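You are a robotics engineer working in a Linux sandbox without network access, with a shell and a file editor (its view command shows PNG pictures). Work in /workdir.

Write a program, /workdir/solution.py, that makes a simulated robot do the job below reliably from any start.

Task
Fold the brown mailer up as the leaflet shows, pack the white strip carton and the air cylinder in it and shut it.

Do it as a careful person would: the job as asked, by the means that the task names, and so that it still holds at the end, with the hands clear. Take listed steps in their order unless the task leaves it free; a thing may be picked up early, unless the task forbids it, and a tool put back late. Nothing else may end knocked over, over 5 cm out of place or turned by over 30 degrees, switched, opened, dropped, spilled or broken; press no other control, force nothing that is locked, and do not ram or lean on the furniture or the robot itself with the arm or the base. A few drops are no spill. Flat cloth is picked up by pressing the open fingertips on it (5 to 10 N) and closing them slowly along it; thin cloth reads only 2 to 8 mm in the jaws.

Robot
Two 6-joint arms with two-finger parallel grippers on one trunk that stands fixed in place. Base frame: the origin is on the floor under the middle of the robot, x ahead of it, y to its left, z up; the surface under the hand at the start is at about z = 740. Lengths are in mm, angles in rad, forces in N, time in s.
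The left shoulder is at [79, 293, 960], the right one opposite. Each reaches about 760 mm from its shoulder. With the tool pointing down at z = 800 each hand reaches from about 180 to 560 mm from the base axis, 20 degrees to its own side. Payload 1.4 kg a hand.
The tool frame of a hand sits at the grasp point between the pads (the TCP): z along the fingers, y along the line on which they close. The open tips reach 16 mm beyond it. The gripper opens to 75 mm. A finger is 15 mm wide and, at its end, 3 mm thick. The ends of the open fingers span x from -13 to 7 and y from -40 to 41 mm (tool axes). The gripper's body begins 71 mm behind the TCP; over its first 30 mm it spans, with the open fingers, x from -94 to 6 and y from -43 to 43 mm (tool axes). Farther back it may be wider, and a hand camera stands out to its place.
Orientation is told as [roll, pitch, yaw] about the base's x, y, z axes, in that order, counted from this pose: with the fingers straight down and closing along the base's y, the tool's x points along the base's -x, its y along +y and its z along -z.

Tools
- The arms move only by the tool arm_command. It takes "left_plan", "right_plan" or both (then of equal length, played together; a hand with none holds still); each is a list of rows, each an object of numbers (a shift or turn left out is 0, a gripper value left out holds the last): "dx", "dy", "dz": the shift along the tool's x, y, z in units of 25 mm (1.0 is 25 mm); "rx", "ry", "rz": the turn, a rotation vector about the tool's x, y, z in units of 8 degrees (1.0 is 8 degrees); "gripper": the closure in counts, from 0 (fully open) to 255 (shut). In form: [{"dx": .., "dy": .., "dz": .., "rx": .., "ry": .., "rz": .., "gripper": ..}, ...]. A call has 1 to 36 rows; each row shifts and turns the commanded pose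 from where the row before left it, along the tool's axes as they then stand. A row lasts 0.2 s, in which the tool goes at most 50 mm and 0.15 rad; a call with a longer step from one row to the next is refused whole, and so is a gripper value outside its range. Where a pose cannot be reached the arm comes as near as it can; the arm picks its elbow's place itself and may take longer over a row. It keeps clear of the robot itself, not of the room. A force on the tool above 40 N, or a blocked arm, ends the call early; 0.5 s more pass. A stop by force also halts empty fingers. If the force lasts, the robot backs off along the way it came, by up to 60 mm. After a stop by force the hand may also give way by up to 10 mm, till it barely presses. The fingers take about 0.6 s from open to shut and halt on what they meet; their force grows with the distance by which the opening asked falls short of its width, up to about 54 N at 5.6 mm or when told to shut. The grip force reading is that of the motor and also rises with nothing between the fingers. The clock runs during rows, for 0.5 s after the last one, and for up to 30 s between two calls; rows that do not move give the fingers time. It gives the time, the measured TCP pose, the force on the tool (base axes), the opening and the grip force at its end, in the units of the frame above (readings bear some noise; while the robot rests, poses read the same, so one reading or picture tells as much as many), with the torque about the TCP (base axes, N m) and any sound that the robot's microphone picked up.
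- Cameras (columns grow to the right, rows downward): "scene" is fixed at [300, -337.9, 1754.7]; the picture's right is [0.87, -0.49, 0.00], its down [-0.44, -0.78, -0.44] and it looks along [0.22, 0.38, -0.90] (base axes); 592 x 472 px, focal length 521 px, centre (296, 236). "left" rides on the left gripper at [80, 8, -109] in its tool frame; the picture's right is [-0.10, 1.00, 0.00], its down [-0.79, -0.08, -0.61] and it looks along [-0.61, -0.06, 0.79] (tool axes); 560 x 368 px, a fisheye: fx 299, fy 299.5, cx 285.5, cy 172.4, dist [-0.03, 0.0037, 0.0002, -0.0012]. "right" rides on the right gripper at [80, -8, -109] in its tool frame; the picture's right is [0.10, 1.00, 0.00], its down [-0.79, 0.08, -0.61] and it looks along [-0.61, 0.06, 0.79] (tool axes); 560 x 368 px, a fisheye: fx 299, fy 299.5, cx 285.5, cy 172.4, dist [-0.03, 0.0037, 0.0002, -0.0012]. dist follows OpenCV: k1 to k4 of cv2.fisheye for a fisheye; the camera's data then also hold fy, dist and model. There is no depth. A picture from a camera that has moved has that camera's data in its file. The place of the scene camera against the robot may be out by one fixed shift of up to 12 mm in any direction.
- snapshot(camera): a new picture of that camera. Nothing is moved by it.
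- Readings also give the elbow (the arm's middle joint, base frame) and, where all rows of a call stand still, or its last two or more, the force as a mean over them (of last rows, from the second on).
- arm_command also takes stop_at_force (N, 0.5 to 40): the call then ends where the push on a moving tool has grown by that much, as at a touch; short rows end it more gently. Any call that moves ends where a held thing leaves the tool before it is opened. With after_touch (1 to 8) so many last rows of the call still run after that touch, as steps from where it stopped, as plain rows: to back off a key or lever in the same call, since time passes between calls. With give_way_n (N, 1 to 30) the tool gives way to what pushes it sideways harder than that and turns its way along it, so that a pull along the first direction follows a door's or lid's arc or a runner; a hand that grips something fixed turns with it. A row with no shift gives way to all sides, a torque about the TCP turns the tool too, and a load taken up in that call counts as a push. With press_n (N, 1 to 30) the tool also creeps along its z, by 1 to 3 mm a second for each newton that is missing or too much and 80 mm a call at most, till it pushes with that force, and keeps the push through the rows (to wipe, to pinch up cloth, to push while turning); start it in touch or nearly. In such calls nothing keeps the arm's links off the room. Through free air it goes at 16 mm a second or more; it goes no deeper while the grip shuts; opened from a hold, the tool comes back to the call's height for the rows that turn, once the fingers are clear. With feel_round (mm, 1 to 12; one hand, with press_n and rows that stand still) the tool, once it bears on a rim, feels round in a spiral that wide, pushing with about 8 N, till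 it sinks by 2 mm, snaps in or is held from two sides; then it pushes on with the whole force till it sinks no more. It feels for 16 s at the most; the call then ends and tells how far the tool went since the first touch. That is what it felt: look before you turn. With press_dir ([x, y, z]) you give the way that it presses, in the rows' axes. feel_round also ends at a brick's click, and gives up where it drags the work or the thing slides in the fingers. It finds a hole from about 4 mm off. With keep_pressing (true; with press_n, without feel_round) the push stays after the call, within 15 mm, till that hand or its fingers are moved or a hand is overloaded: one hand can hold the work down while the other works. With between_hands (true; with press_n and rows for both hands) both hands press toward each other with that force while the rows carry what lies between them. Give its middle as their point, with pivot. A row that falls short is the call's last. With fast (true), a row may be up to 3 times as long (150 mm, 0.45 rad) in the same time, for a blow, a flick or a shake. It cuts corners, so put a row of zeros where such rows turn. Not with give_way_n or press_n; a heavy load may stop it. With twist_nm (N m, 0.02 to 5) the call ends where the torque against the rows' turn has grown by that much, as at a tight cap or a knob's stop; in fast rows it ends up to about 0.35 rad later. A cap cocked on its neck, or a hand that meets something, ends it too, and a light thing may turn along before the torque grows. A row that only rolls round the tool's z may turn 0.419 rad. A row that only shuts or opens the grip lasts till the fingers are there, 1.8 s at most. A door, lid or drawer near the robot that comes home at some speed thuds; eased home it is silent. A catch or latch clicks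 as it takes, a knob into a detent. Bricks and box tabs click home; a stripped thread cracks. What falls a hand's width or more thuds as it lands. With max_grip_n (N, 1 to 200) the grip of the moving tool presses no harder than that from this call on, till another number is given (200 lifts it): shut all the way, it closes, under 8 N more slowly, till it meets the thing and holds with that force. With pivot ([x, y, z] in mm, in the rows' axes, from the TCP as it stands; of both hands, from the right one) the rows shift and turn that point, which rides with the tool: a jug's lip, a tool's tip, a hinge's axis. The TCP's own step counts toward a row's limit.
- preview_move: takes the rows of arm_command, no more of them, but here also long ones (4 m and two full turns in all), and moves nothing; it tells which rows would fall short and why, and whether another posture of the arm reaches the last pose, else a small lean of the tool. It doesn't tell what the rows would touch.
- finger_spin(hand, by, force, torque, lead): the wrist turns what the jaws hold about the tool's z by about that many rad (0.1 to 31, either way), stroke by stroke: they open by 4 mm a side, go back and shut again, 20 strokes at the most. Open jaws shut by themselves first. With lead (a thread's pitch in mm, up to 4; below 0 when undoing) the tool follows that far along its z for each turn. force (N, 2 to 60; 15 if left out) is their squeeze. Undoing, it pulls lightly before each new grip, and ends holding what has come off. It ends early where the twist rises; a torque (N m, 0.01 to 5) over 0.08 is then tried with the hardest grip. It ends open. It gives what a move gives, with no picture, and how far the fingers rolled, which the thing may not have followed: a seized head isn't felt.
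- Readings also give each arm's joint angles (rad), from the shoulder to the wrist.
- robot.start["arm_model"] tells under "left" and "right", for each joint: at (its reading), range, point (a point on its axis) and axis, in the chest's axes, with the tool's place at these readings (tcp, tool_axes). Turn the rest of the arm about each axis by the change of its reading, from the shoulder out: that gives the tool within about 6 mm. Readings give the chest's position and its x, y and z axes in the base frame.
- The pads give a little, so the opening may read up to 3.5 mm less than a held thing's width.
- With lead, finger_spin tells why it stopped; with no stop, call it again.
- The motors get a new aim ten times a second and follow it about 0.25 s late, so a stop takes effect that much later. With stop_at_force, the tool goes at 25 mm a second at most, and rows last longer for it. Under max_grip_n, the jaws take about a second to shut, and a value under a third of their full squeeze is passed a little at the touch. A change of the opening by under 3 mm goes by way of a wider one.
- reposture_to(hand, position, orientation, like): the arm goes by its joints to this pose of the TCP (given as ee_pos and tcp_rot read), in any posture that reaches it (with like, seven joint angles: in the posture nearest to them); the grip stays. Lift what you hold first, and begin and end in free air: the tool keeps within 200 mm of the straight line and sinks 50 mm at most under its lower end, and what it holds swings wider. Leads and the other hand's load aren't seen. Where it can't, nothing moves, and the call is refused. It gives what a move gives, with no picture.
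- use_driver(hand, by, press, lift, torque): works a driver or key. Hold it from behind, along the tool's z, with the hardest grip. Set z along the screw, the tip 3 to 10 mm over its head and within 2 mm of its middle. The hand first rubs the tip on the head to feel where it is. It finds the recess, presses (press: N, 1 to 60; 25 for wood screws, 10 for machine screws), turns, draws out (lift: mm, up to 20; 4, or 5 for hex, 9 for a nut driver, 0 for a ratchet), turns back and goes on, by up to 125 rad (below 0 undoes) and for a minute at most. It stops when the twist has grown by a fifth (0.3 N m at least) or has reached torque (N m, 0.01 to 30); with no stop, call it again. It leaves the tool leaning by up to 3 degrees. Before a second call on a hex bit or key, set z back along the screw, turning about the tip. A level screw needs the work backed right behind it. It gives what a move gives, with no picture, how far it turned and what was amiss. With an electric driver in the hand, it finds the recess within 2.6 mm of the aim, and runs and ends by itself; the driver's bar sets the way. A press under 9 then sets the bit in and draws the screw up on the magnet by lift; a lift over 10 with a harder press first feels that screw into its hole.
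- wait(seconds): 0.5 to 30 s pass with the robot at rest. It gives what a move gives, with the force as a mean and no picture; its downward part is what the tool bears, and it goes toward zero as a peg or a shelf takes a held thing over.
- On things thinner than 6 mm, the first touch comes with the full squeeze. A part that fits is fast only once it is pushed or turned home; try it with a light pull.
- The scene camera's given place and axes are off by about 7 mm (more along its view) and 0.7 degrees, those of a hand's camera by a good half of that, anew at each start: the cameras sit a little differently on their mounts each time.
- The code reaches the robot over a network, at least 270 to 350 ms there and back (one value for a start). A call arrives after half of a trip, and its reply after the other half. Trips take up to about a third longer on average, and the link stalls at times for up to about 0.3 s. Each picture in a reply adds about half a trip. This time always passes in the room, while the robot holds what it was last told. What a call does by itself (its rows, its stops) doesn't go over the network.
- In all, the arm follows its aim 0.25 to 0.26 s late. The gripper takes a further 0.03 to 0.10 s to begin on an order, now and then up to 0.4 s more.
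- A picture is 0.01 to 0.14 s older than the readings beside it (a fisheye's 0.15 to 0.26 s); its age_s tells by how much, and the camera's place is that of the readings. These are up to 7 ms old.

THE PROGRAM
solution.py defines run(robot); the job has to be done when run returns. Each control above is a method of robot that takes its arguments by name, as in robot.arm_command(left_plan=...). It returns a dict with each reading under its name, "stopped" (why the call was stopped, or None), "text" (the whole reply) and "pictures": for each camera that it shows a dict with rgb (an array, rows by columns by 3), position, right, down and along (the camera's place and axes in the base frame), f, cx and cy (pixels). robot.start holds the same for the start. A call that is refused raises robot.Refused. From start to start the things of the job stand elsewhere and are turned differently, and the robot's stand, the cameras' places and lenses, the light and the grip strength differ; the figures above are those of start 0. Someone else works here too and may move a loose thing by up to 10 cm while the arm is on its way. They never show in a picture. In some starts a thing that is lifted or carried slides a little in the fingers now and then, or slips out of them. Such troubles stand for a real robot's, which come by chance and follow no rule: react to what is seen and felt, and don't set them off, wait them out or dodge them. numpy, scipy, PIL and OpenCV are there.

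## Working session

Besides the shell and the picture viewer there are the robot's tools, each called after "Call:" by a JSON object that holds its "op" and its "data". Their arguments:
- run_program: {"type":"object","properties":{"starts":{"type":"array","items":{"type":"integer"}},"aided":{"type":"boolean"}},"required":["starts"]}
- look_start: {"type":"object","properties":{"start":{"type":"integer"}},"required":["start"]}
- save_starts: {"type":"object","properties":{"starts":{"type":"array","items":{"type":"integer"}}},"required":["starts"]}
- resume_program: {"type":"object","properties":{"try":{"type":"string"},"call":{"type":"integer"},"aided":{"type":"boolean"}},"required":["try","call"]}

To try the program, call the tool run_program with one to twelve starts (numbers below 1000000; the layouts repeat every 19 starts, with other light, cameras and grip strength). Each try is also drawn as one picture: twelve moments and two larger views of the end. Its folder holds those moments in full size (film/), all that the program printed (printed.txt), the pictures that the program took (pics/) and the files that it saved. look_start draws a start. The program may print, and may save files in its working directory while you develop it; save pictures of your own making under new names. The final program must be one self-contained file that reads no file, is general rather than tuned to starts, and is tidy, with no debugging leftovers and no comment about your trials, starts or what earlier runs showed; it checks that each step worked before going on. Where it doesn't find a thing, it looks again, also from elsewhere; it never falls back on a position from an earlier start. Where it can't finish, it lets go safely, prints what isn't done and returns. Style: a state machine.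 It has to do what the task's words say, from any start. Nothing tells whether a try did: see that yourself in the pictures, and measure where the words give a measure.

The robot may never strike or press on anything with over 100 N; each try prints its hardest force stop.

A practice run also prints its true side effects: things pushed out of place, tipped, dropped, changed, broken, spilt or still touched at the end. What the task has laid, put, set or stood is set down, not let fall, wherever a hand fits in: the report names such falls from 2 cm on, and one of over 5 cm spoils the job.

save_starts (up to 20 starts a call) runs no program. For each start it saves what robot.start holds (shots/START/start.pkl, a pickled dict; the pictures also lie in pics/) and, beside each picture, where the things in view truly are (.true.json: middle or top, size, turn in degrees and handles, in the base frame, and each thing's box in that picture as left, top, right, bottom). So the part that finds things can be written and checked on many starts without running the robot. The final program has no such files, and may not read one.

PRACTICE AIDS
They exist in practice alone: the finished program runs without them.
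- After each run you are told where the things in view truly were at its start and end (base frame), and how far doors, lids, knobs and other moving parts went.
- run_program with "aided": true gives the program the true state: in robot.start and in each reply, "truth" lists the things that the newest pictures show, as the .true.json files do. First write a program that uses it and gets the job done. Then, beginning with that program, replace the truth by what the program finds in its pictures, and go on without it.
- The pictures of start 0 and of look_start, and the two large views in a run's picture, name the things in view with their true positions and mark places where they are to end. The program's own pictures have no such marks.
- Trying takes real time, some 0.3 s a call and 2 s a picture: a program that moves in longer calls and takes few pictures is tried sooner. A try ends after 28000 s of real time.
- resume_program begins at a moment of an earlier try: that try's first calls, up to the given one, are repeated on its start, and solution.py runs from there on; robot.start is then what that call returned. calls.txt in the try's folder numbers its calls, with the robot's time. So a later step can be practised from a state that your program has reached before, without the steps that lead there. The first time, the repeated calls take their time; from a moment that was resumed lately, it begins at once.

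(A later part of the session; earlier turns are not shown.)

```bash
cd /workdir; cat src/e_job.py
```

```text
# ---------------------------------------------------------------- the job

SIDEWAYS = (340, -55, 90)      # where the mailer lies while its front and back walls are raised
STRAIGHT = (370, 15, 0)         # and where it stands from then on
WORK_AREA = [(100, -130), (300, -315), (465, -315), (570, -265), (590, 0), (570, 285), (470, 345), (325, 345), (100, 130)]
PARKS = {'carton': (555, -300), 'cylinder': (535, 340)}
ASIDE = {'left': Way((300, 410, 1045), aim(0, 22), width=OPEN), 'right': Way((230, -540, 1045), aim(-40, 22), width=OPEN)}
MATCH = .62                    # how well an item's print has to be matched
PINCH = 0.3                    # the opening to ask for on card
FRONT, BACK, SIDE = (59, 121.5), (59, 122, 237, 293), (103.4, 166.4, 173.2, 234.7)


def on_wall(x, hinge, angle, r, R, push=0, off=3, **rest):
    """The fingertip on the outside of a wall that stands at that angle on the crease y = hinge."""
    along = np.array([0, cosd(angle), sind(angle)])
    out = np.array([0, sind(angle), -cosd(angle)])
    return Way((x, hinge, CARD / 2) + r * along + off * out, R, push=-push * out, **rest)


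def on_panel(name, point, angles, R, push=0, off=3, **rest):
    """The fingertip on the outside of a panel, at a point that is told as the blank lies flat."""
    T = panel_poses(angles)[name]
    return Way(apply(T, (*point, -off)), R, push=push * T[:3, 2], **rest)


def by_edge(x, creases, angles, tilt=0, deep=18, pull=0, down=0, width=PINCH):
    """The jaws on the free edge of a strip of panels; its creases and, last, its edge lie flat at the given y."""
    P, turned = np.array([x, creases[0], CARD / 2]), 0
    for angle, length in zip(angles, np.diff(creases)):
        turned += angle
        along = np.array([0, cosd(turned), sind(turned)])
        P = P + length * along
    return Way(P - deep * along, lean(90 - turned, 0, tilt), push=pull * along + (0, 0, -down), width=width)


def over(grip):
    """The way above a grip from which the hand's camera sees the whole item."""
    return grip.but(P=(45 * np.sign(grip.R[0, 0]) + 85 * -grip.R[0, 2], 0, 100), width=OPEN)


def footprint(name, margin=0):
    return [(x, y, 0) for x, y in band(-ITEMS[name][0] / 2 - margin, ITEMS[name][0] / 2 + margin, ITEMS[name][1] / 2 + margin)]


class Floor:
    """A map of the table, in cells of 4 mm."""

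    POINTS = np.dstack([*np.meshgrid(np.arange(0, 800, 4.), np.arange(-600, 600, 4.)), np.full((300, 200), TABLE)])

    @staticmethod
    def cells(*polygons):
        mask = np.zeros((300, 200), np.uint8)
        for P in polygons:
            cv2.fillPoly(mask, [((np.array(P)[:, :2] + (0, 600)) / 4).round().astype(np.int32)], 1)
        return mask > 0


class Job:
    def __init__(self, robot):
        self.arms = Arms(robot)
        self.eyes = Eyes(self.arms)
        self.box, self.angles, self.items = np.eye(4), {}, {}

    @property
    def frame(self):
        """The mailer's frame, turned by quarters to lie about as the robot's does."""
        return self.box @ pose(R=rz(-90 * round(yaw_of(self.box) / 90)))

    def move(self, paths, **how):
        """Takes hands through ways that are given for the left hand in the working frame."""
        self.arms.go({h: [w.sided(h).moved(self.frame) for w in ways] for h, ways in paths.items()}, **how)

    def firmly(self, hand, ways, **how):
        """Takes a hand through ways one by one, and makes up for how far it is held back."""
        more = np.zeros(3)
        for way in ways:
            self.move({hand: [way.shifted(*more)]}, **how)
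            lag = self.arms.lag(hand) @ self.frame[:3, :3] * (1, SIGN[hand], 1)
            more = np.clip(more + .7 * (lag - more), -20, 20)

    def here(self, hand):
        return self.arms.way[hand].moved(inv(self.frame)).sided(hand)

    def see(self, shift=10, turn=3, **doubts):
        """Fits the mailer's pose and angles to a new picture. A doubt tells how far an angle may be from its known value."""
        names, box, known = list(PANELS)[1:], self.box, self.angles
        sigma = np.array([doubts.get(n.replace(' ', '_'), 7 if n in known else 1.5) for n in names])
        mean = np.array([known.get(n, 0) for n in names])
        state = lambda u: (box @ pose((shift * u[0], shift * u[1], 0), rz(turn * u[2])), dict(zip(names, mean + sigma * u[3:])))
        u, covariance, share = settle([self.eyes.look('scene')], state, 3 + len(names))
        self.box, angles = state(u)
        self.angles = {n: angles[n] for n in known}
        #% self.arms.robot.compare(self, angles, dict(zip(['x', 'y', 'yaw'] + names, np.sqrt(np.diag(covariance)) * np.r_[shift, shift, turn, sigma])), share)

    def stand_aside(self):
        """Takes the hands straight up and then out of the scene camera's view of the table."""
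        for h in HANDS:
            way = self.arms.way[h].but(push=(0, 0, 0))
            if gap(way.T, ASIDE[h].T)[0] > 30:
                self.arms.go({h: [way.but(P=(*way.P[:2], min(way.P[2] + 110, ASIDE[h].P[2])))]})
                self.arms.travel(h, ASIDE[h])

    def viewpoint(self, hand, R, taken):
        """A way, far from those taken, from which the hand's camera sees much of the flat blank."""
        def worth(way):
            P = apply(inv(way.T @ self.arms.model[hand].lens) @ self.box, OUTLINE_POINT)
            pixels = np.abs(lens(self.arms.robot.start['pictures'][hand], P) - (280, 160))
            seen = (pixels < (250, 140)).all(1) & (np.linalg.norm(P, axis=1) < 450)
            return seen.sum() + .2 * min([np.linalg.norm(way.P - other.P) for other in taken] + [150])
        ways = [Way(P, R).sided(hand) for P in itertools.product(range(280, 461, 45), range(-100, 261, 45), (815, 880))]
        return next(way for way in sorted(ways, key=worth, reverse=True) if self.arms.reaches(hand, way, 20))

    def survey(self):
        """Finds the blank and, by views of it, the errors of the arms and the cameras."""
        self.stand_aside()
        scene = self.eyes.look('scene')
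        box = scene.find_blank()
        if box is None:
            raise Trouble('the blank was not found')
        self.box, shots = box, []
        for h in HANDS:
            ways = []
            for stance in ((0, -90, 30), (0, -55, 0), (50, -10, 0), (55, 0, 25), (15, 0, 25), (10, 55, 0), (0, 0, 0)):
                ways.append(self.viewpoint(h, lean(*stance), ways))
                self.arms.travel(h, ways[-1], rest=2)
                view = self.eyes.look(h)
                shots.append((h, self.arms.joints(h), view))
            self.arms.travel(h, ASIDE[h])
        box = self.eyes.calibrate(box, scene, shots)
        if box is None:
            raise Trouble('the views of the blank do not agree')
        self.box = box
        #% self.arms.robot.gauge(self)
        return 'clear_table'

    def find(self, name):
        """Looks for an item all over the table, with the arms out of the way."""
        self.stand_aside()
        view = self.eyes.look('scene')
        value, place = view.find_item(name, (450, 200 * SIGN[ITEM_HAND[name]]), 400)
        #% self.arms.robot.compare_item(name, value, place)
        if value < MATCH:
            raise Trouble(f'the {name} was not found')
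        self.items[name] = place
        flat = view.cover(self.box, self.angles) | view.fill([view.pixels(apply(place, footprint(name, 22)))])
        self.eyes.note_room(view.bare() | ndimage.binary_dilation(flat, iterations=4))

    def holds(self, name, goal):
        """The best grip on an item (in its own frame) with which it can be set at the goal, and its pose there."""
        hand, place = ITEM_HAND[name], self.items[name]
        grips = [(abs(shift) + abs(tilt), Way((shift, 0, 7), aim(heading, tilt))) for heading in (0, 180)
                 for shift in (0, -20, 20, -40, 40) for tilt in (0, 15, -15, 30, -30, 42) if abs(shift) < ITEMS[name][0] / 3]
        options = [(cost + 15 * (self.eyes.risk(grip.moved(place)) + self.eyes.risk(grip.moved(T))), grip, T)
                   for cost, grip in grips for T in (goal, goal @ pose(R=rz(180)))]
        for _, grip, T in sorted(options, key=lambda option: option[0]):
            if all(self.arms.reaches(hand, way) for way in (grip.moved(place), over(grip).moved(place), grip.moved(T), grip.moved(T).shifted(z=85))):
                return grip, T
        return None, None

    def look_at(self, name, near, reach, level=0):
        """An item's pose as its hand's camera sees it near a point, or None."""
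        value, place = self.eyes.look(ITEM_HAND[name]).find_item(name, near, reach, level)
        #% self.arms.robot.compare_item(name, value, place)
        return place if value > MATCH else None

    def pick(self, name, goal):
        """Takes an item so that it can be set down at the goal. Gives the hand's ways at both places."""
        hand = ITEM_HAND[name]
        for _ in range(6):
            place = self.items[name]
            grip, turned = self.holds(name, goal)
            if grip is None:
                self.fetch(name)
                continue
            self.arms.travel(hand, over(grip).moved(place), rest=1)
            seen = self.look_at(name, place[:3, 3], 110)
            if seen is None:
                self.find(name)
                continue
            self.items[name] = seen @ pose(R=rz(180 * (abs(yaw_of(inv(place) @ seen)) > 90)))
            if gap(place, self.items[name])[0] > 15 or gap(place, self.items[name])[1] > .17:
                continue
            start = grip.moved(self.items[name])
            self.arms.go({hand: [start.shifted(z=45), start]}, step=22, rest=1)
            self.arms.go({hand: [start.but(width=0)]}, rest=3, max_grip_n=30)
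            if abs(self.arms.width(hand) - ITEMS[name][1]) < 6:
                return start, grip.moved(turned)
            self.arms.go({hand: [start.but(width=OPEN)]}, rest=2, max_grip_n=200)
            self.arms.go({hand: [start.shifted(z=85)]})
        raise Trouble(f'the {name} could not be picked up')

    def fetch(self, name):
        """Draws an item that can't be gripped where it lies toward its parking place, under a fingertip."""
        hand, (length, _, height) = ITEM_HAND[name], ITEMS[name]
        ends = apply(self.items[name], [(s * (length / 2 - 22), 0, height) for s in (1, -1)])
        P = min(ends, key=lambda end: self.arms.span(hand, end))
        step = unit(np.r_[np.subtract(PARKS[name], (70, 0)) - P[:2], 0])
        at = lambda far, z, push: Way(P + far * step + (0, 0, z), self.arms.stance(hand, P + far * step), push=push, width=0)
        self.arms.travel(hand, at(0, 70, (0, 0, 0)))
        self.arms.go({hand: [at(0, 12, (0, 0, 0))]}, rest=1)
        self.arms.go({hand: [at(0, 0, (0, 0, -3.5)), at(110, 0, 1.5 * step + (0, 0, -3.5))]}, step=10)
        self.arms.go({hand: [at(110, 0, (0, 0, 0)), at(110, 70, (0, 0, 0))]}, step=15)
        self.find(name)

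    def transfer(self, name, goal, height, room=30, via=None):
        """Picks an item up and sets it down at the goal, coming from the point via. The jaws open by `room` there."""
        hand = ITEM_HAND[name]
        start, end = self.pick(name, goal)
        self.arms.go({hand: [start.shifted(z=height)]}, step=30)
        self.arms.travel(hand, end.shifted(z=height) if via is None else end.but(P=(*via[:2], end.P[2] + height)))
        self.arms.go({hand: [end.shifted(z=height), end.shifted(z=14)]}, step=25)
        self.arms.go({hand: [end.but(push=(0, 0, -2))]}, step=8, rest=1)
        self.arms.go({hand: [end.but(width=min(ITEMS[name][1] + room, OPEN))]}, rest=2, max_grip_n=200)
        self.arms.go({hand: [end.shifted(z=30), end.shifted(z=95)]}, step=20)
        self.items[name] = goal

    def clear_table(self):
        """Moves the items out of the room that the work needs, to bare parts of the table."""
        stops = [blend(self.box, on_table(*SIDEWAYS), s) for s in np.linspace(0, 1, 25)]
        panels = [np.c_[outline, np.zeros(len(outline))] for _, _, _, outline in PANELS.values()]
        needed = Floor.cells(WORK_AREA) | ndimage.binary_dilation(Floor.cells(*[apply(T, P) for T in stops for P in panels]), iterations=5)
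        for name in ITEMS:
            self.find(name)
        for name in ITEMS:
            if (needed & Floor.cells(apply(self.items[name], footprint(name)))).any():
                self.transfer(name, self.parking(name, needed), 35)
        return 'turn_blank'

    def parking(self, name, needed):
        """A place for an item outside the needed cells, from which its hand can easily take it again."""
        hand, options = ITEM_HAND[name], []
        for x, y, yaw in itertools.product(range(-300, 91, 15), range(-90, 91, 15), (0, 25, -25, 50, -50, 90)):
            spot = on_table(*np.add(PARKS[name], (x, y)), yaw)
            if not (needed & Floor.cells(apply(spot, footprint(name, 6)))).any() and self.eyes.clear(Floor.POINTS[Floor.cells(apply(spot, footprint(name, 20)))]).mean() > .99:
                options.append((math.hypot(x, y) + abs(yaw) / 2 + 15 * self.eyes.risk(Way((0, 0, 7), aim(0, 20)).moved(spot)), spot))
        for _, spot in sorted(options, key=lambda option: option[0]):
            if any(self.arms.reaches(hand, Way((0, 0, 7), aim(0, tilt)).moved(spot)) for tilt in (0, 15, 30)):
                #% print('park', name, spot[:2, 3], yaw_of(spot))
                return spot
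        raise Trouble(f'there is no room for the {name}')

    def drag(self, goal):
        """Slides the flat blank toward the goal under two fingertips, set far apart on small panels."""
        spots = [(x, s * y, CARD) for x, y in ((-90, 127), (0, 135), (90, 127), (185, 115), (265, 0), (-90, 0)) for s in (1, -1)]
        for share in (1, .7, .5, .3):
            stops = [blend(self.box, goal, s) for s in np.linspace(0, share, 7)]
            tracks = [np.array([apply(T, spot) for T in stops]) for spot in spots]
            handy = {h: [t for t in tracks if t[:, 0].min() > 268 and self.arms.span(h, t).max() < 530] for h in HANDS}
            pairs = [((a - b)[:, 1].min(), a, b) for a in handy['left'] for b in handy['right']]
            apart, *pair = max(pairs, key=lambda p: p[0], default=(0,))
            if apart > 190:
                break
        else:
            raise Trouble('the blank lies out of reach')
        ways = {h: [Way(P, self.arms.stance(h, P), push=2.5 * unit(v + 1e-6) + (0, 0, -4.5), width=0)
                    for P, v in zip(track, np.gradient(track, axis=0))] for h, track in zip(HANDS, pair)}
        both = lambda k, *legs: {h: [ways[h][k].shifted(z=z).but(push=(0, 0, -f)) for z, f in legs] for h in HANDS}
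        self.arms.go(both(0, (45, 0), (10, 0)))
        self.arms.go(both(0, (0, 0), (0, 4.5)), step=6)
        self.arms.go(ways, step=16, turn=.08)
        self.arms.go(both(-1, (0, 4), (0, 0), (10, 0), (45, 0)), step=15)
        self.arms.go({h: [Way((330, 270, TABLE + 130), aim(), width=0).sided(h)] for h in HANDS})
        self.box = stops[-1]

    def turn_blank(self):
        x, y, yaw = SIDEWAYS
< truncated lines 267-306 >
...(5):
            self.move({hand: [pry(14, 40, 14, 6, 0, 0, 0), pry(11, 14, 14, 6, 0, 0, 0)]})
            self.move({hand: [pry(7, 0, 14, 6, 0, 0, -2), pry(0, 0, 14, 6, 0, -5, -2)]}, step=4)
            self.move({hand: [pry(0, 0, 14, 6, 0, -8, -1), pry(0, 5, 14, 6, -8, -8, 0), pry(0, 10, 14, 6, -25, -8, 0), pry(0, 11, 16, -15, -25, -8, 0),
                              pry(-1, 18, 38, -15, -25, -4, 0), pry(-3, 32, 54, -15, -22, -3, 0)]}, step=4)
            self.move({hand: [pry(-15, 42, 58, -10, -15, -1, 0), *[pry(P[1] - y, P[2], 56, -3, -5, 0, 0) for P in arc]]}, step=9, turn=.1)
            self.move({hand: [pry(arc[0][1] - y, arc[0][2], 56, 0, 0, 0, 0), pry(16, 45, 54, 0, 0, 0, 0)]}, step=20)
            if self.scoop(hand, y, grip):
                return
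        raise Trouble('an edge of the blank could not be lifted')

    def pin_from_front(self):
        hold = Way((-15, 20, CARD), lean(52), (0, 3, 16), width=0)
        self.move({'right': [hold.but(P=(-15, 80, 70), R=lean(35)), hold.shifted(z=14)]}, rest=1)
        self.move({'right': [hold, hold.but(push=(0, 0, -16))]}, step=5)

    def crease_back(self):
        x = 0
        self.move({'left': [Way((x, 300, 90), lean(14, 6), width=0)]})
        self.pin_from_front()
        arc = lambda *angles, **how: by_edge(x, BACK, angles, **how)
        #@ later=dict(back=9, lid=10, flap=9)
        self.take_edge('left', BACK, (29, 13, 4), arc(12, 4, 2))
        #@ back=80, lid=2, flap=0
        self.move({'left': [arc(18, 6, 2, pull=2), *[arc(a, 3, 0, pull=3) for a in (28, 40, 53, 66)], arc(82, 1, 0, pull=2)]}, step=12)
        self.arms.robot.snapshot(camera='scene')
        #@ back=48, lid=0
        self.move({'left': [arc(66, 0, 0), arc(48, 0, 0)]}, step=20)
        return 'crease_front'

    def crease_front(self):
        """Tips the blank by its lid, so that the right hand can take the front wall and give it a first bend."""
        x, tip = -15, 26
        arc = lambda *angles, **how: by_edge(0, BACK, angles, **how)
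        self.move({'right': [Way((-15, 30, 20), lean(55)), Way((x, 140, 75), lean(50))]})
        #@ M=self.box @ about((59, 0, 0), (0, 1, 0), 13), later={}
        self.move({'left': [arc(32, 0, 0), arc(17, 0, 0)]}, step=12)
        self.arms.robot.snapshot(camera='scene')
        if not self.scoop('right', 120, by_edge(x, (-59, 121.5), [tip])):
            raise Trouble('the front wall was not caught')
        self.move({'left': [arc(17, 0, 0, width=50), arc(22, 0, 0, deep=-20, width=50).but(R=lean(60))]}, step=20)
        bend = lambda angle, **how: by_edge(x, FRONT, [angle], **how)
        #@ front=34
        self.move({'right': [bend(32), bend(42, down=2.5)]}, step=8)
        self.arms.robot.snapshot(camera='scene')
        #@ front=19
        self.move({'right': [bend(30), bend(30, width=30), bend(30, deep=-15, width=30), Way((x, 130, 75), lean(45))]}, step=12)
        self.angles.update(back=45, lid=3, flap=0, front=12)
        self.see(15, 4, back=12)
        return 'back_wall'

    def back_wall(self):
        x = -10
        self.pin_from_front()
        push = lambda *steps: [on_wall(x, 59, a, 52, lean(l), f, width=0) for a, l, f in steps]
        self.move({'left': [Way((x, 290, 90), lean(62), width=0), Way((x, 220, 45), lean(68))] + [push((48, 72, 0))[0].shifted(y=25, z=-8)]})
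        #@ back=100
        self.move({'left': push((48, 72, 0), (60, 68, 1), (75, 60, 3), (88, 52, 5), (100, 45, 6))}, step=8)
        #@ back=140
        self.move({'left': push((115, 35, 7), (128, 25, 8), (140, 15, 12))}, step=8)
        self.arms.robot.snapshot(camera='scene')
        self.arms.wait(8)
        #@ back=84
        self.move({'left': push((125, 25, 4), (105, 40, 2), (84, 50, 0)) + [Way((x, 90, 55), lean(50))]}, step=12)
        self.angles['back'] = 83
        self.see()
        return 'front_wall'

    def front_wall(self):
        x = np.clip(314 - apply(self.frame, (0, -59, 0))[0], -32, 0)
        hold = Way((x + 77, 10, CARD), lean(0, 0, 3), width=0)
        self.move({'left': [Way((-25, 170, 110), lean(25)), Way((-40, 170, 215), lean(10, 0, 20)), Way((-20, 120, 258), lean(10, 0, 35)),
                            Way((10, 0, 258), lean(20, 0, 35)), Way((20, 0, 110), lean(0, 0, 10)), hold.shifted(z=14)],
                   'right': [Way((-15, 30, 25), lean(50)), Way((x, 140, 60), lean(50)), Way((x, 142, 18), lean(56))]}, rest=1)
        self.move({'left': [hold, hold.but(push=(0, 0, -16))]}, step=5)
        push = lambda *steps: [on_wall(x, 59, a, r, lean(l, 0, t), f, width=0) for a, r, l, t, f in steps]
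        #@ front=30
        self.move({'right': [Way((x, 132, 4), lean(54), width=0), Way((x, 110, 5), lean(54)), Way((x, 100, 18), lean(58))]}, step=8)
        #@ front=90
        self.move({'right': push((48, 48, 62, 0, 3), (70, 52, 60, 8, 4), (90, 52, 58, 12, 5))}, step=8, turn=.08)
        #@ front=140
        self.move({'right': push((110, 52, 56, 12, 5.5), (126, 52, 53, 12, 7), (140, 52, 50, 12, 10))}, step=8)
        self.arms.robot.snapshot(camera='scene')
        self.arms.wait(8)
        #@ front=84
        self.move({'right': push((125, 52, 52, 12, 4), (105, 52, 52, 10, 2), (84, 52, 50, 8, 0)) + [Way((x, 95, 62), lean(45))]}, step=12)
        self.angles['front'] = 83
        self.see()
        return 'turn_back'

    def carry(self, goal, heading):
        """Takes the mailer by its front wall and slides it to the goal."""
        slant = 90 - self.angles['front']
        grip = Way((-59 - 38 * sind(slant), 0, 38), ry(-slant) @ aim(heading), width=40).moved(self.box)
        self.arms.go({'right': [grip.shifted(z=55), grip]}, rest=1)
        self.arms.go({'right': [grip.but(width=PINCH)]}, rest=1)
        move = goal @ inv(self.box)
        #@ M=goal
        self.arms.go({'right': [grip.but(width=PINCH).moved(blend(self.box, goal, s) @ inv(self.box)) for s in np.linspace(0, 1, 5)[1:]]}, step=15, turn=.08)
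        self.box = goal
        self.arms.go({'right': [grip.moved(move)]}, rest=1)
        self.arms.go({'right': [grip.moved(move).shifted(z=55)]})

    def turn_back(self):
        """Turns the mailer by its front wall till the lid is on the far side."""
        self.move({'left': [self.here('left').but(push=(0, 0, 0)), Way((35, 5, 130), lean(0, 0, 15)), Way((10, 10, 258), lean(20, 0, 35)), Way((-20, 120, 258), lean(10, 0, 35)),
                            Way((-60, 330, 200), lean(0, 0, 10))],
                   'right': [Way((-10, 140, 95), lean(25))]})
        self.see()
        self.carry(blend(self.box, on_table(*STRAIGHT), .5), -90)
        self.arms.go({'right': [Way((-115, 0, 95), aim(0)).moved(self.box), Way((-65, 0, 95), aim(90)).moved(self.box)]})
        self.see()
        self.carry(on_table(*STRAIGHT), 90)
        self.see()
        return 'ears'

    def rise(self, hand):
        """Takes a hand out of the box and to its own side."""
        now = self.here(hand).but(push=(0, 0, 0))
        return [now, now.but(P=(now.P[0] - 10, now.P[1] + 15, max(95, now.P[2]))), Way((-40, 200, 130), lean(20, 0, 15))]

    def hold(self, hand):
        """Pins the base to the table."""
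        way = Way((-14, 8, CARD), lean(23, 0, 25), (6.5, 3, 16), width=0)
        self.move({hand: [way.but(P=(-30, 150, 110)), way.but(P=(-20, 40, 90)), way.shifted(z=14)]})
        self.move({hand: [way, way.but(push=(0, 0, -16))]}, step=5)

    def front_ear(self, hand):
        at = lambda a, out, heading, back, f, off=4: on_panel('left front ear', (-83, 142), {**self.angles, 'left front ear': a}, lean(out, heading, 0, back), f, off, width=0)
        first = at(0, 10, 68, 20, 0, 18)
        self.move({hand: [first.shifted(z=70), first]})
        #@ **{hand + ' front ear': 70}
        self.move({hand: [at(0, 10, 68, 20, 0), at(35, 15, 58, 18, 1), at(70, 25, 35, 16, 1.5)]}, step=9)
        #@ **{hand + ' front ear': 140}
        self.move({hand: [at(95, 32, 15, 18, 1.5), at(120, 38, 0, 18, 1.5), at(140, 42, 0, 16, 2)]}, step=9)
        self.arms.robot.snapshot(camera='scene')
        self.arms.wait(7)
        #@ **{hand + ' front ear': 83}
        self.move({hand: [at(110, 40, 0, 18, 1), at(83, 40, 0, 18, 0, 10), at(83, 45, 0, 10, 0, 60).shifted(z=10)]}, step=15)

    def back_ear(self, hand):
        at = lambda a, out, tilt, f, off=6: on_panel('left back ear', (86, 142), {**self.angles, 'left back ear': a}, lean(out, 0, tilt), f, off, width=0)
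        first = at(0, 62, -8, 0, 20)
        self.move({hand: [first.shifted(-60, 50, 15), first.shifted(0, 45, 10), first]})
        #@ **{hand + ' back ear': 70}
        self.move({hand: [at(0, 62, -8, 0), at(35, 62, 0, 1), at(70, 62, 12, 2)]}, step=9)
        #@ **{hand + ' back ear': 140}
        self.move({hand: [at(95, 62, 24, 2.5), at(120, 60, 30, 3), at(148, 63, 32, 4.5)]}, step=9)
        self.arms.robot.snapshot(camera='scene')
        self.arms.wait(7)
        #@ **{hand + ' back ear': 83}
        self.move({hand: [at(110, 60, 30, 1), at(83, 55, 20, 0, 12), at(83, 45, 15, 0, 60).shifted(-20, 0, 15)]}, step=15)

    def nudge_walls(self, hand):
        """Pushes the front and back walls upright again."""
        back = lambda a, y, f=0, off=8: on_panel('back', (160, y), {'back': a}, lean(62, 0, -10), f, off, width=0)
        #@ back=66
        self.move({hand: [back(66, 165, 0, 20).shifted(x=-50, z=-20), back(66, 165, 0, 16), back(66, 108, 0, 16)]}, step=20)
        #@ back=92
        self.move({hand: [back(93, 108, 1)]}, step=8, rest=2)
        #@ back=83
        self.move({hand: [back(78, 108), back(78, 170, 0, 12)]}, step=15)
        front = lambda a, y, f=0, off=4: on_panel('front', (-106, y), {'front': a}, lean(10, 62, 0, 20), f, off, width=0)
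        #@ front=66
        self.move({hand: [Way((20, 180, 70), lean(40, 20, 0, 10)), front(66, 150, 0, 14).shifted(z=20), front(66, 70, 0, 14)]}, step=25)
        #@ front=92
        self.move({hand: [front(92, 70, 2)]}, step=8, rest=2)
        #@ front=83
        self.move({hand: [front(78, 70), front(78, 90, 0, 8).shifted(z=50)]}, step=15)

    def ears(self):
        for hand in ('right', 'left'):
            self.move({h: self.rise(h) for h in HANDS})
            self.hold(OTHER[hand])
            self.front_ear(hand)
            self.back_ear(hand)
            self.angles.update({f'{hand} front ear': 86, f'{hand} back ear': 80, 'back': 66, 'front': 72})
            self.see()
        self.nudge_walls('left')
        self.angles.update(back=81, front=81)
        self.see()
        return 'crease_side left'

    def crease_side(self, hand):
        """Raises a side wall by its edge, then bends the inner wall against the outer one."""
        arc = lambda outer, bend, **how: by_edge(-6, SIDE, (outer, bend / 2, bend / 2), 24, **how)
        if self.arms.way[OTHER[hand]].push[2] > -10:
            self.move({h: self.rise(h) for h in HANDS})
            self.hold(OTHER[hand])
        self.move({hand: [Way((-6, 245, 100), lean(12), width=0)]})
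        #@ later={hand + ' outer': 12, hand + ' top': 9, hand + ' inner': 9}
        self.take_edge(hand, SIDE, (32, 8, 7), arc(24, 10))
        #@ **{hand + ' outer': 82, hand + ' top': 0, hand + ' inner': 0}
        self.move({hand: [arc(45, 6, pull=2), arc(65, 4, pull=2), arc(82, 2, pull=1)]}, step=10)
        self.arms.robot.snapshot(camera='scene')
        self.arms.wait(2)
        #@ **{hand + ' outer': 25, hand + ' top': 20, hand + ' inner': 20}
        self.move({hand: [arc(55, 10), arc(25, 40, down=1.5)]}, step=10)
        self.move({OTHER[hand]: self.rise(OTHER[hand])})
        #@ **{hand + ' outer': 0, hand + ' top': 59, hand + ' inner': 59}
        self.move({hand: [arc(2, 65, down=2.5), arc(0, 90, down=3), arc(0, 118, down=3)]}, step=8)
        self.arms.robot.snapshot(camera='scene')
        self.arms.wait(4)
        #@ **{hand + ' outer': 35, hand + ' top': 36, hand + ' inner': 36}
        self.move({hand: [arc(15, 90, down=1), arc(35, 72)]}, step=10)
        #@ **{hand + ' outer': 42}
        self.move({hand: [arc(38, 72, width=45), arc(42, 66, deep=-25, width=45), Way((-20, 215, 150), lean(15, 0, 18))]}, step=15)
        self.angles.update({f'{hand} outer': 21, f'{hand} top': 1, f'{hand} inner': 60})
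        self.see()
        return f'roll_side {hand}'

    def roll_side(self, hand):
        """Leads the inner wall over with the tip of one jaw. The other jaw comes to back the outer wall, and they squeeze both home."""
        x, r = -6, 36
        def lead(outer, bend, out, tilt, push=0, off=2, width=None):
            angles = {'left outer': outer, 'left top': bend * bend / 400, 'left inner': bend - bend * bend / 400}
            way = on_panel('left inner', (x, SIDE[2] + r), angles, lean(out, 0, tilt), push, off)
            width = width or (SIDE[0] + 2 - way.P[1]) / cosd(out)
            return way.but(at=(0, -width / 2, 16), width=width)
        self.hold(OTHER[hand])
        outer = self.angles[f'{hand} outer']
        first = lead(outer, 60, 58, 12, 0, 22, 50)
        self.move({hand: [first.shifted(y=25, z=70), first]})
        #@ **{hand + ' outer': 86, hand + ' top': 10, hand + ' inner': 85}
        self.move({hand: [lead(outer, 60, 58, 12, 0, 2, 50), lead(45, 70, 54, 14, 1.5, 2, 52), lead(70, 82, 46, 18, 2.2, 2, 54), lead(86, 95, 36, 22, 2.6, 2, 52)]}, step=9)
        self.arms.robot.snapshot(camera='scene')
        #@ **{hand + ' outer': 90, hand + ' top': 75, hand + ' inner': 100}
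        self.firmly(hand, [lead(90, bend, out, tilt).but(push=(0, -1.5, -down)) for bend, out, tilt, down in
                           ((100, 33, 23, 2.5), (112, 28, 25, 3), (124, 23, 27, 3), (136, 18, 28, 2.5), (148, 13, 28, 2), (160, 8, 28, 1), (172, 3, 28, 0))], step=4)
        self.arms.robot.snapshot(camera='scene')
        home = lead(90, 178, 0, 28)
        self.move({hand: [home.but(width=3)]}, rest=3)
        self.arms.robot.snapshot(camera='scene')
        self.move({hand: [home.but(width=3, push=(0, 0, -5))]}, rest=3)
        self.move({hand: [home.but(width=28)]}, rest=2)
        self.move({hand: [home.shifted(-12, 0, 65).but(width=28)] + self.rise(hand)[2:]})
        self.angles.update({f'{hand} outer': 90, f'{hand} top': 90, f'{hand} inner': 90, 'back': 88, 'front': 88})
        self.see()
        return 'crease_side right' if hand == 'left' else 'pack'

    def pack(self):
        self.move({h: self.rise(h) for h in HANDS})
        self.transfer('carton', self.box @ pose((0, 0, CARD), rz(90)), 85, 9, apply(self.box, (-5, -230, 0)))
        shove = lambda x, z, f=0: Way((x, 0, z), lean(0, -90, 0, 8), push=(f, 0, 0), width=0)
        self.move({'right': [shove(-28, 90), shove(-30, 12)]}, step=20)
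        self.move({'right': [shove(7, 12, .5)]}, step=8, rest=1)
        self.move({'right': [shove(-8, 14), shove(-10, 95)] + self.rise('right')[2:]}, step=25)
        self.see()
        self.transfer('cylinder', self.box @ pose((-17, 0, CARD), rz(90)), 85, 8, apply(self.box, (-17, 230, 0)))
        self.move({'left': self.rise('left')})
        self.see()
        return 'wings'
```

```bash
cd /workdir; sed -n 264,310p src/e_job.py; cat src/dev.py
```

```text
    def turn_blank(self):
        x, y, yaw = SIDEWAYS
        left = yaw - yaw_of(self.box)
        if abs(left) < 5 and np.hypot(*(self.box[:2, 3] - (x, y))) < 12:
            self.arms.anchor()
            return 'crease_back'
        stages = max(1, math.ceil(abs(left) / 62))
        goal = blend(self.box, on_table(x, y, yaw), 1 / stages)
        self.drag(blend(self.box, goal, 1.15))
        self.see(20, 8)
        return 'turn_blank'

    def pinch(self, hand, grip, wide=50):
        """Shuts the jaws, which stand round a card, and tells whether they hold it."""
        self.move({hand: [grip.but(width=wide)]}, step=10)
        self.move({hand: [grip]}, rest=1)
        if self.arms.width(hand) > 1.2:
            return True
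        self.move({hand: [grip.but(width=wide)]})
        return False

    def scoop(self, hand, y, grip):
        """Slides one jaw along the table under a raised edge at y and takes the edge. Tells whether that worked."""
        low = lambda dy, z: Way((grip.P[0], y + dy, z), lean(54), (0, 28, 16), width=56)
        self.move({hand: [low(18, 16), low(10, 4)]}, step=20)
        self.move({hand: [low(-15, 4)]}, step=7)
        #@ **self.arms.later
        if abs(self.frame[:3, 1] @ self.arms.lag(hand)) < 9 and self.pinch(hand, grip, 56):
            return True
        self.move({hand: [low(20, 20)]})
        return False

    def take_edge(self, hand, creases, lifted, grip):
        """Takes the free edge of a flat strip of panels between the jaws, which end at the grip.

        A fingertip is pressed against the edge, rolled in under it and lifts it till the creases stand at
        the angles `lifted`. The edge then stays far enough off the table for a jaw to go under it.
        """
        x, y = grip.P[0], creases[-1]
        pry = lambda dy, z, out, heading, tilt, *push: Way((x, y + dy, z), lean(out, heading, tilt), (6.5, -3, 16), (0, *push), 0)
        arc = [by_edge(x, creases, s * np.array(lifted), deep=14).P for s in (.7, 1)]
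        for _ in range(5):
            self.move({hand: [pry(14, 40, 14, 6, 0, 0, 0), pry(11, 14, 14, 6, 0, 0, 0)]})
            self.move({hand: [pry(7, 0, 14, 6, 0, 0, -2), pry(0, 0, 14, 6, 0, -5, -2)]}, step=4)
            self.move({hand: [pry(0, 0, 14, 6, 0, -8, -1), pry(0, 5, 14, 6, -8, -8, 0), pry(0, 10, 14, 6, -25, -8, 0), pry(0, 11, 16, -15, -25, -8, 0),
                              pry(-1, 18, 38, -15, -25, -4, 0), pry(-3, 32, 54, -15, -22, -3, 0)]}, step=4)

# ---- development harness
import pickle, glob, sys, traceback, builtins, time
def print(*a, loud=False):
    with open('trace.txt', 'a') as f: builtins.print(*a, file=f)
    if loud: builtins.print(*a)
SHORT = {'front wall':'front','back wall':'back','left outer wall':'left outer','left wall top':'left top','left inner wall':'left inner','right outer wall':'right outer','right wall top':'right top','right inner wall':'right inner','left lid wing':'left wing','right lid wing':'right wing','tuck flap':'flap','lid flap':'flap'}
ABBR = {'front':'F','back':'B','left front ear':'LFe','right front ear':'RFe','left back ear':'LBe','right back ear':'RBe','left outer':'Lo','left top':'Lt','left inner':'Li','right outer':'Ro','right top':'Rt','right inner':'Ri','left wing':'Lw','right wing':'Rw'}
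def true_state(r):
    """(pose or None, angles, tilt)"""
    A = {}; M = None; tilt = None; src = []; dst = []
    for t in r.get('truth', []):
        n = t['name'][13:]; n = SHORT.get(n, n)
        if 'now' in t and t['name'].startswith('brown'):
            A[n] = t['now']
            p = {'front': (-59, 0), 'back': (59, 0), 'left outer': (0, 103.4), 'right outer': (0, -103.4)}.get(n)
            if p: src.append(p); dst.append(t['pivot'][:2])
        if t['name'] == 'brown mailer':
            M = pose((t['centre'][0], t['centre'][1], 740), rz(t['yaw'] + 90)); tilt = (t['tilt'], t['centre'][2] - 741); src.append((0, 0)); dst.append(t['centre'][:2])
    if M is not None and len(src) >= 4:
        s, d = np.array(src, float) @ [1, 1j], np.array(dst, float) @ [1, 1j]
        w = ((d - d.mean()) * np.conj(s - s.mean())).sum(); w /= abs(w); c = d.mean() - w * s.mean()
        M = on_table(c.real, c.imag, np.degrees(np.angle(w)))
    return M, A, tilt
def state_text(M, A, tilt=None):
    o = [] if M is None else ['M(%.0f,%.0f,%.1f%s)' % (M[0, 3], M[1, 3], yaw_of(M), ' t%g z%g' % tilt if tilt and any(tilt) else '')]
    return ' '.join(o + ['%s=%.0f' % (ABBR.get(n, n), a) for n, a in sorted(A.items()) if abs(a) >= .5])
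class Spy:
    def __init__(s, robot, n=0):
        s.robot, s.start, s.n, s.log, s.job, s.last = robot, robot.start, n, [('start', robot.start, None)], None, ''
        s.Refused = robot.Refused
    G = None
    def truth(s): return s.log[-1][1]
    def gauge(s, job):
        M = true_state(s.start)[0]
        for l in s.log:
            if l[0].startswith('snap') and 'scene' in l[1]['pictures']: M = true_state(l[1])[0]; break
        if M is None: return
        s.G = job.box @ inv(M); print('gauge', (job.box - M)[:2, 3].round(1), 'yaw %.1f' % yaw_of(s.G))
        for h in HANDS: print(h, ((job.arms.model[h].error - ERROR_MEAN) / ERROR_SIGMA).round(1).tolist())
    def compare(s, job, angles, sd, share):
        M, A, _ = true_state(s.truth()); o = ['   see %.2f' % share, state_text(job.box, {})]
        if M is not None and s.G is not None:
            D = inv(s.G @ M) @ job.box; o.append('err(%.1f,%.1f,%.1f)' % (*D[:2, 3], yaw_of(D)))
        o.append('sd(%.1f,%.1f,%.1f)' % (sd['x'], sd['y'], sd['yaw']))
        print(*o, *['%s=%.0f~%.0f/%s' % (ABBR.get(n, n), a, sd[n], '%.0f' % A[n] if n in A else '?') for n, a in angles.items() if abs(a) > 3 or abs(A.get(n, 0)) > 3])
    def compare_item(s, name, value, place):
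        o = ['   item', name, '%.2f' % value, '(%.0f,%.0f,%.0f)' % (*place[:2, 3], yaw_of(place))]
        for t in s.truth().get('truth', []):
            if t['name'] == {'carton': 'white strip carton', 'cylinder': 'air cylinder'}[name] and s.G is not None:
                D = inv(s.G @ on_table(*t['centre'][:2], t['yaw'])) @ place; o.append('err(%.1f,%.1f,%.1f)' % (*D[:2, 3], wrap(yaw_of(D), 180)))
        print(*o)
    def __getattr__(s, name):
        def call(**k):
            s.n += 1
            r = getattr(s.robot, name)(**k); j = s.job
            f = sys._getframe(1)
            while f.f_back and f.f_code.co_name in ('go', 'move', 'travel', 'look', 'wait', 'firmly', '<dictcomp>', '<listcomp>'): f = f.f_back
            tag = '%s:%d' % (f.f_code.co_name[:9], f.f_lineno - f.f_code.co_firstlineno)
            s.log.append((('snap ' if name == 'snapshot' else 'go ') + '%d %s' % (s.n, tag), {**j.arms.reading, **{a: v for a, v in r.items() if a != 'text'}}, dict(G=s.G, scene=j.eyes.scene, box=j.box.copy(), angles=dict(j.angles), asked=dict(j.arms.asked), err={h: j.arms.model[h].error.copy() for h in HANDS})))
            v = lambda x, d=0: '(' + ','.join('%.*f' % (d, a) for a in x) + ')'
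            o = []
            for h in HANDS:
                if h + '_plan' in k:
                    w = j.arms.way[h]; T = j.arms.model[h].tool(np.array(r[h + '_joint angles'])[JOINTS]); B = inv(j.box)
                    o.append(h[0] + v(apply(B, w.P)) + 'd' + v(apply(B @ T, w.at) - apply(B, w.P)) + 'F' + v(B[:3, :3] @ r[h + '_force']) + 'w%.0f' % r[h + '_width'] + ('g%.0f' % r[h + '_grasp_force'] if w.width and r[h + '_grasp_force'] > 4 else ''))
            if name == 'reposture_to': o.append(k['hand'] + v(np.array(r[k['hand'] + '_ee_pos']) - k['position'], 1) + ' t=%.1f' % r['time_s'])
            if name == 'snapshot': o.append('#%d %s' % (sum(l[0].startswith('snap') for l in s.log) - 1, k['camera']))
            st = true_state(r); st = (state_text(st[0], {}, st[2]), state_text(None, st[1])); parts = [st[0]] * bool(st[0]) + st[1].split()
            new = [p for p in parts if p not in s.last]; s.last = parts if parts else s.last
            extra = ['%s: %s' % (a, str(b)[:110]) for a, b in r.items() if ('out of reach' in a or 'sound' in a or 'hear' in a or a == 'stopped') and b]
            print(s.n, tag, *o, *new, *extra)
            return r
        return call
def run(robot):
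    import __main__
    n = 0
    if RESUME:
        d, n = glob.glob('/workdir/runs/%03d_*' % RESUME[0])[0], RESUME[1]
        saved = pickle.load(open(d + '/ck_%d.pkl' % n, 'rb'))
    spy = Spy(robot, n)
    if RESUME:
        spy.start = saved['start']; spy.G = saved['G']; job = Job(spy); spy.job = job
        job.arms.way = {h: Way(**w) for h, w in saved['way'].items()}; job.arms.q = saved['q']; job.arms.asked = saved['asked']; job.arms.reading = {**saved['reading'], **robot.start}
        for h in HANDS: job.arms.model[h].error = saved['err'][h]
        job.__dict__.update(saved['job']); state = FIRST or saved['state']
        if 'eyes' in saved: job.eyes.__dict__.update(saved['eyes'])
    else:
        job = Job(spy); spy.job = job; state = FIRST or 'survey'
    seen = []
    first = {k: v for k, v in spy.start.items() if k != 'text'}
    def mark(state):
        a = job.arms
        ck = dict(G=spy.G, state=state, start=first, way={h: w.__dict__ for h, w in a.way.items()}, q=a.q, asked=a.asked, reading=a.reading, err={h: a.model[h].error for h in HANDS}, job={k: v for k, v in job.__dict__.items() if k not in ('arms', 'eyes')})
        if hasattr(job, 'eyes'): ck['eyes'] = {k: v for k, v in job.eyes.__dict__.items() if k != 'arms'}
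        pickle.dump(ck, open('ck_%d.pkl' % spy.n, 'wb'))
        print('==', spy.n, state, 't=%.0f' % a.reading['time_s'], time.strftime('%H:%M:%S'))
    try:
        if RESUME: job.see()
        while state:
            mark(state)
            seen.append(state)
            if state == LAST or seen.count(state) > 5: break
            state = getattr(job, state.split()[0])(*state.split()[1:])
    except Exception:
        e = sys.exc_info(); print('ERROR', repr(e[1]), [(f.name, f.lineno) for f in traceback.extract_tb(e[2])], loud=True)
    finally:
        pickle.dump(spy.log, open('log.pkl', 'wb'))
```

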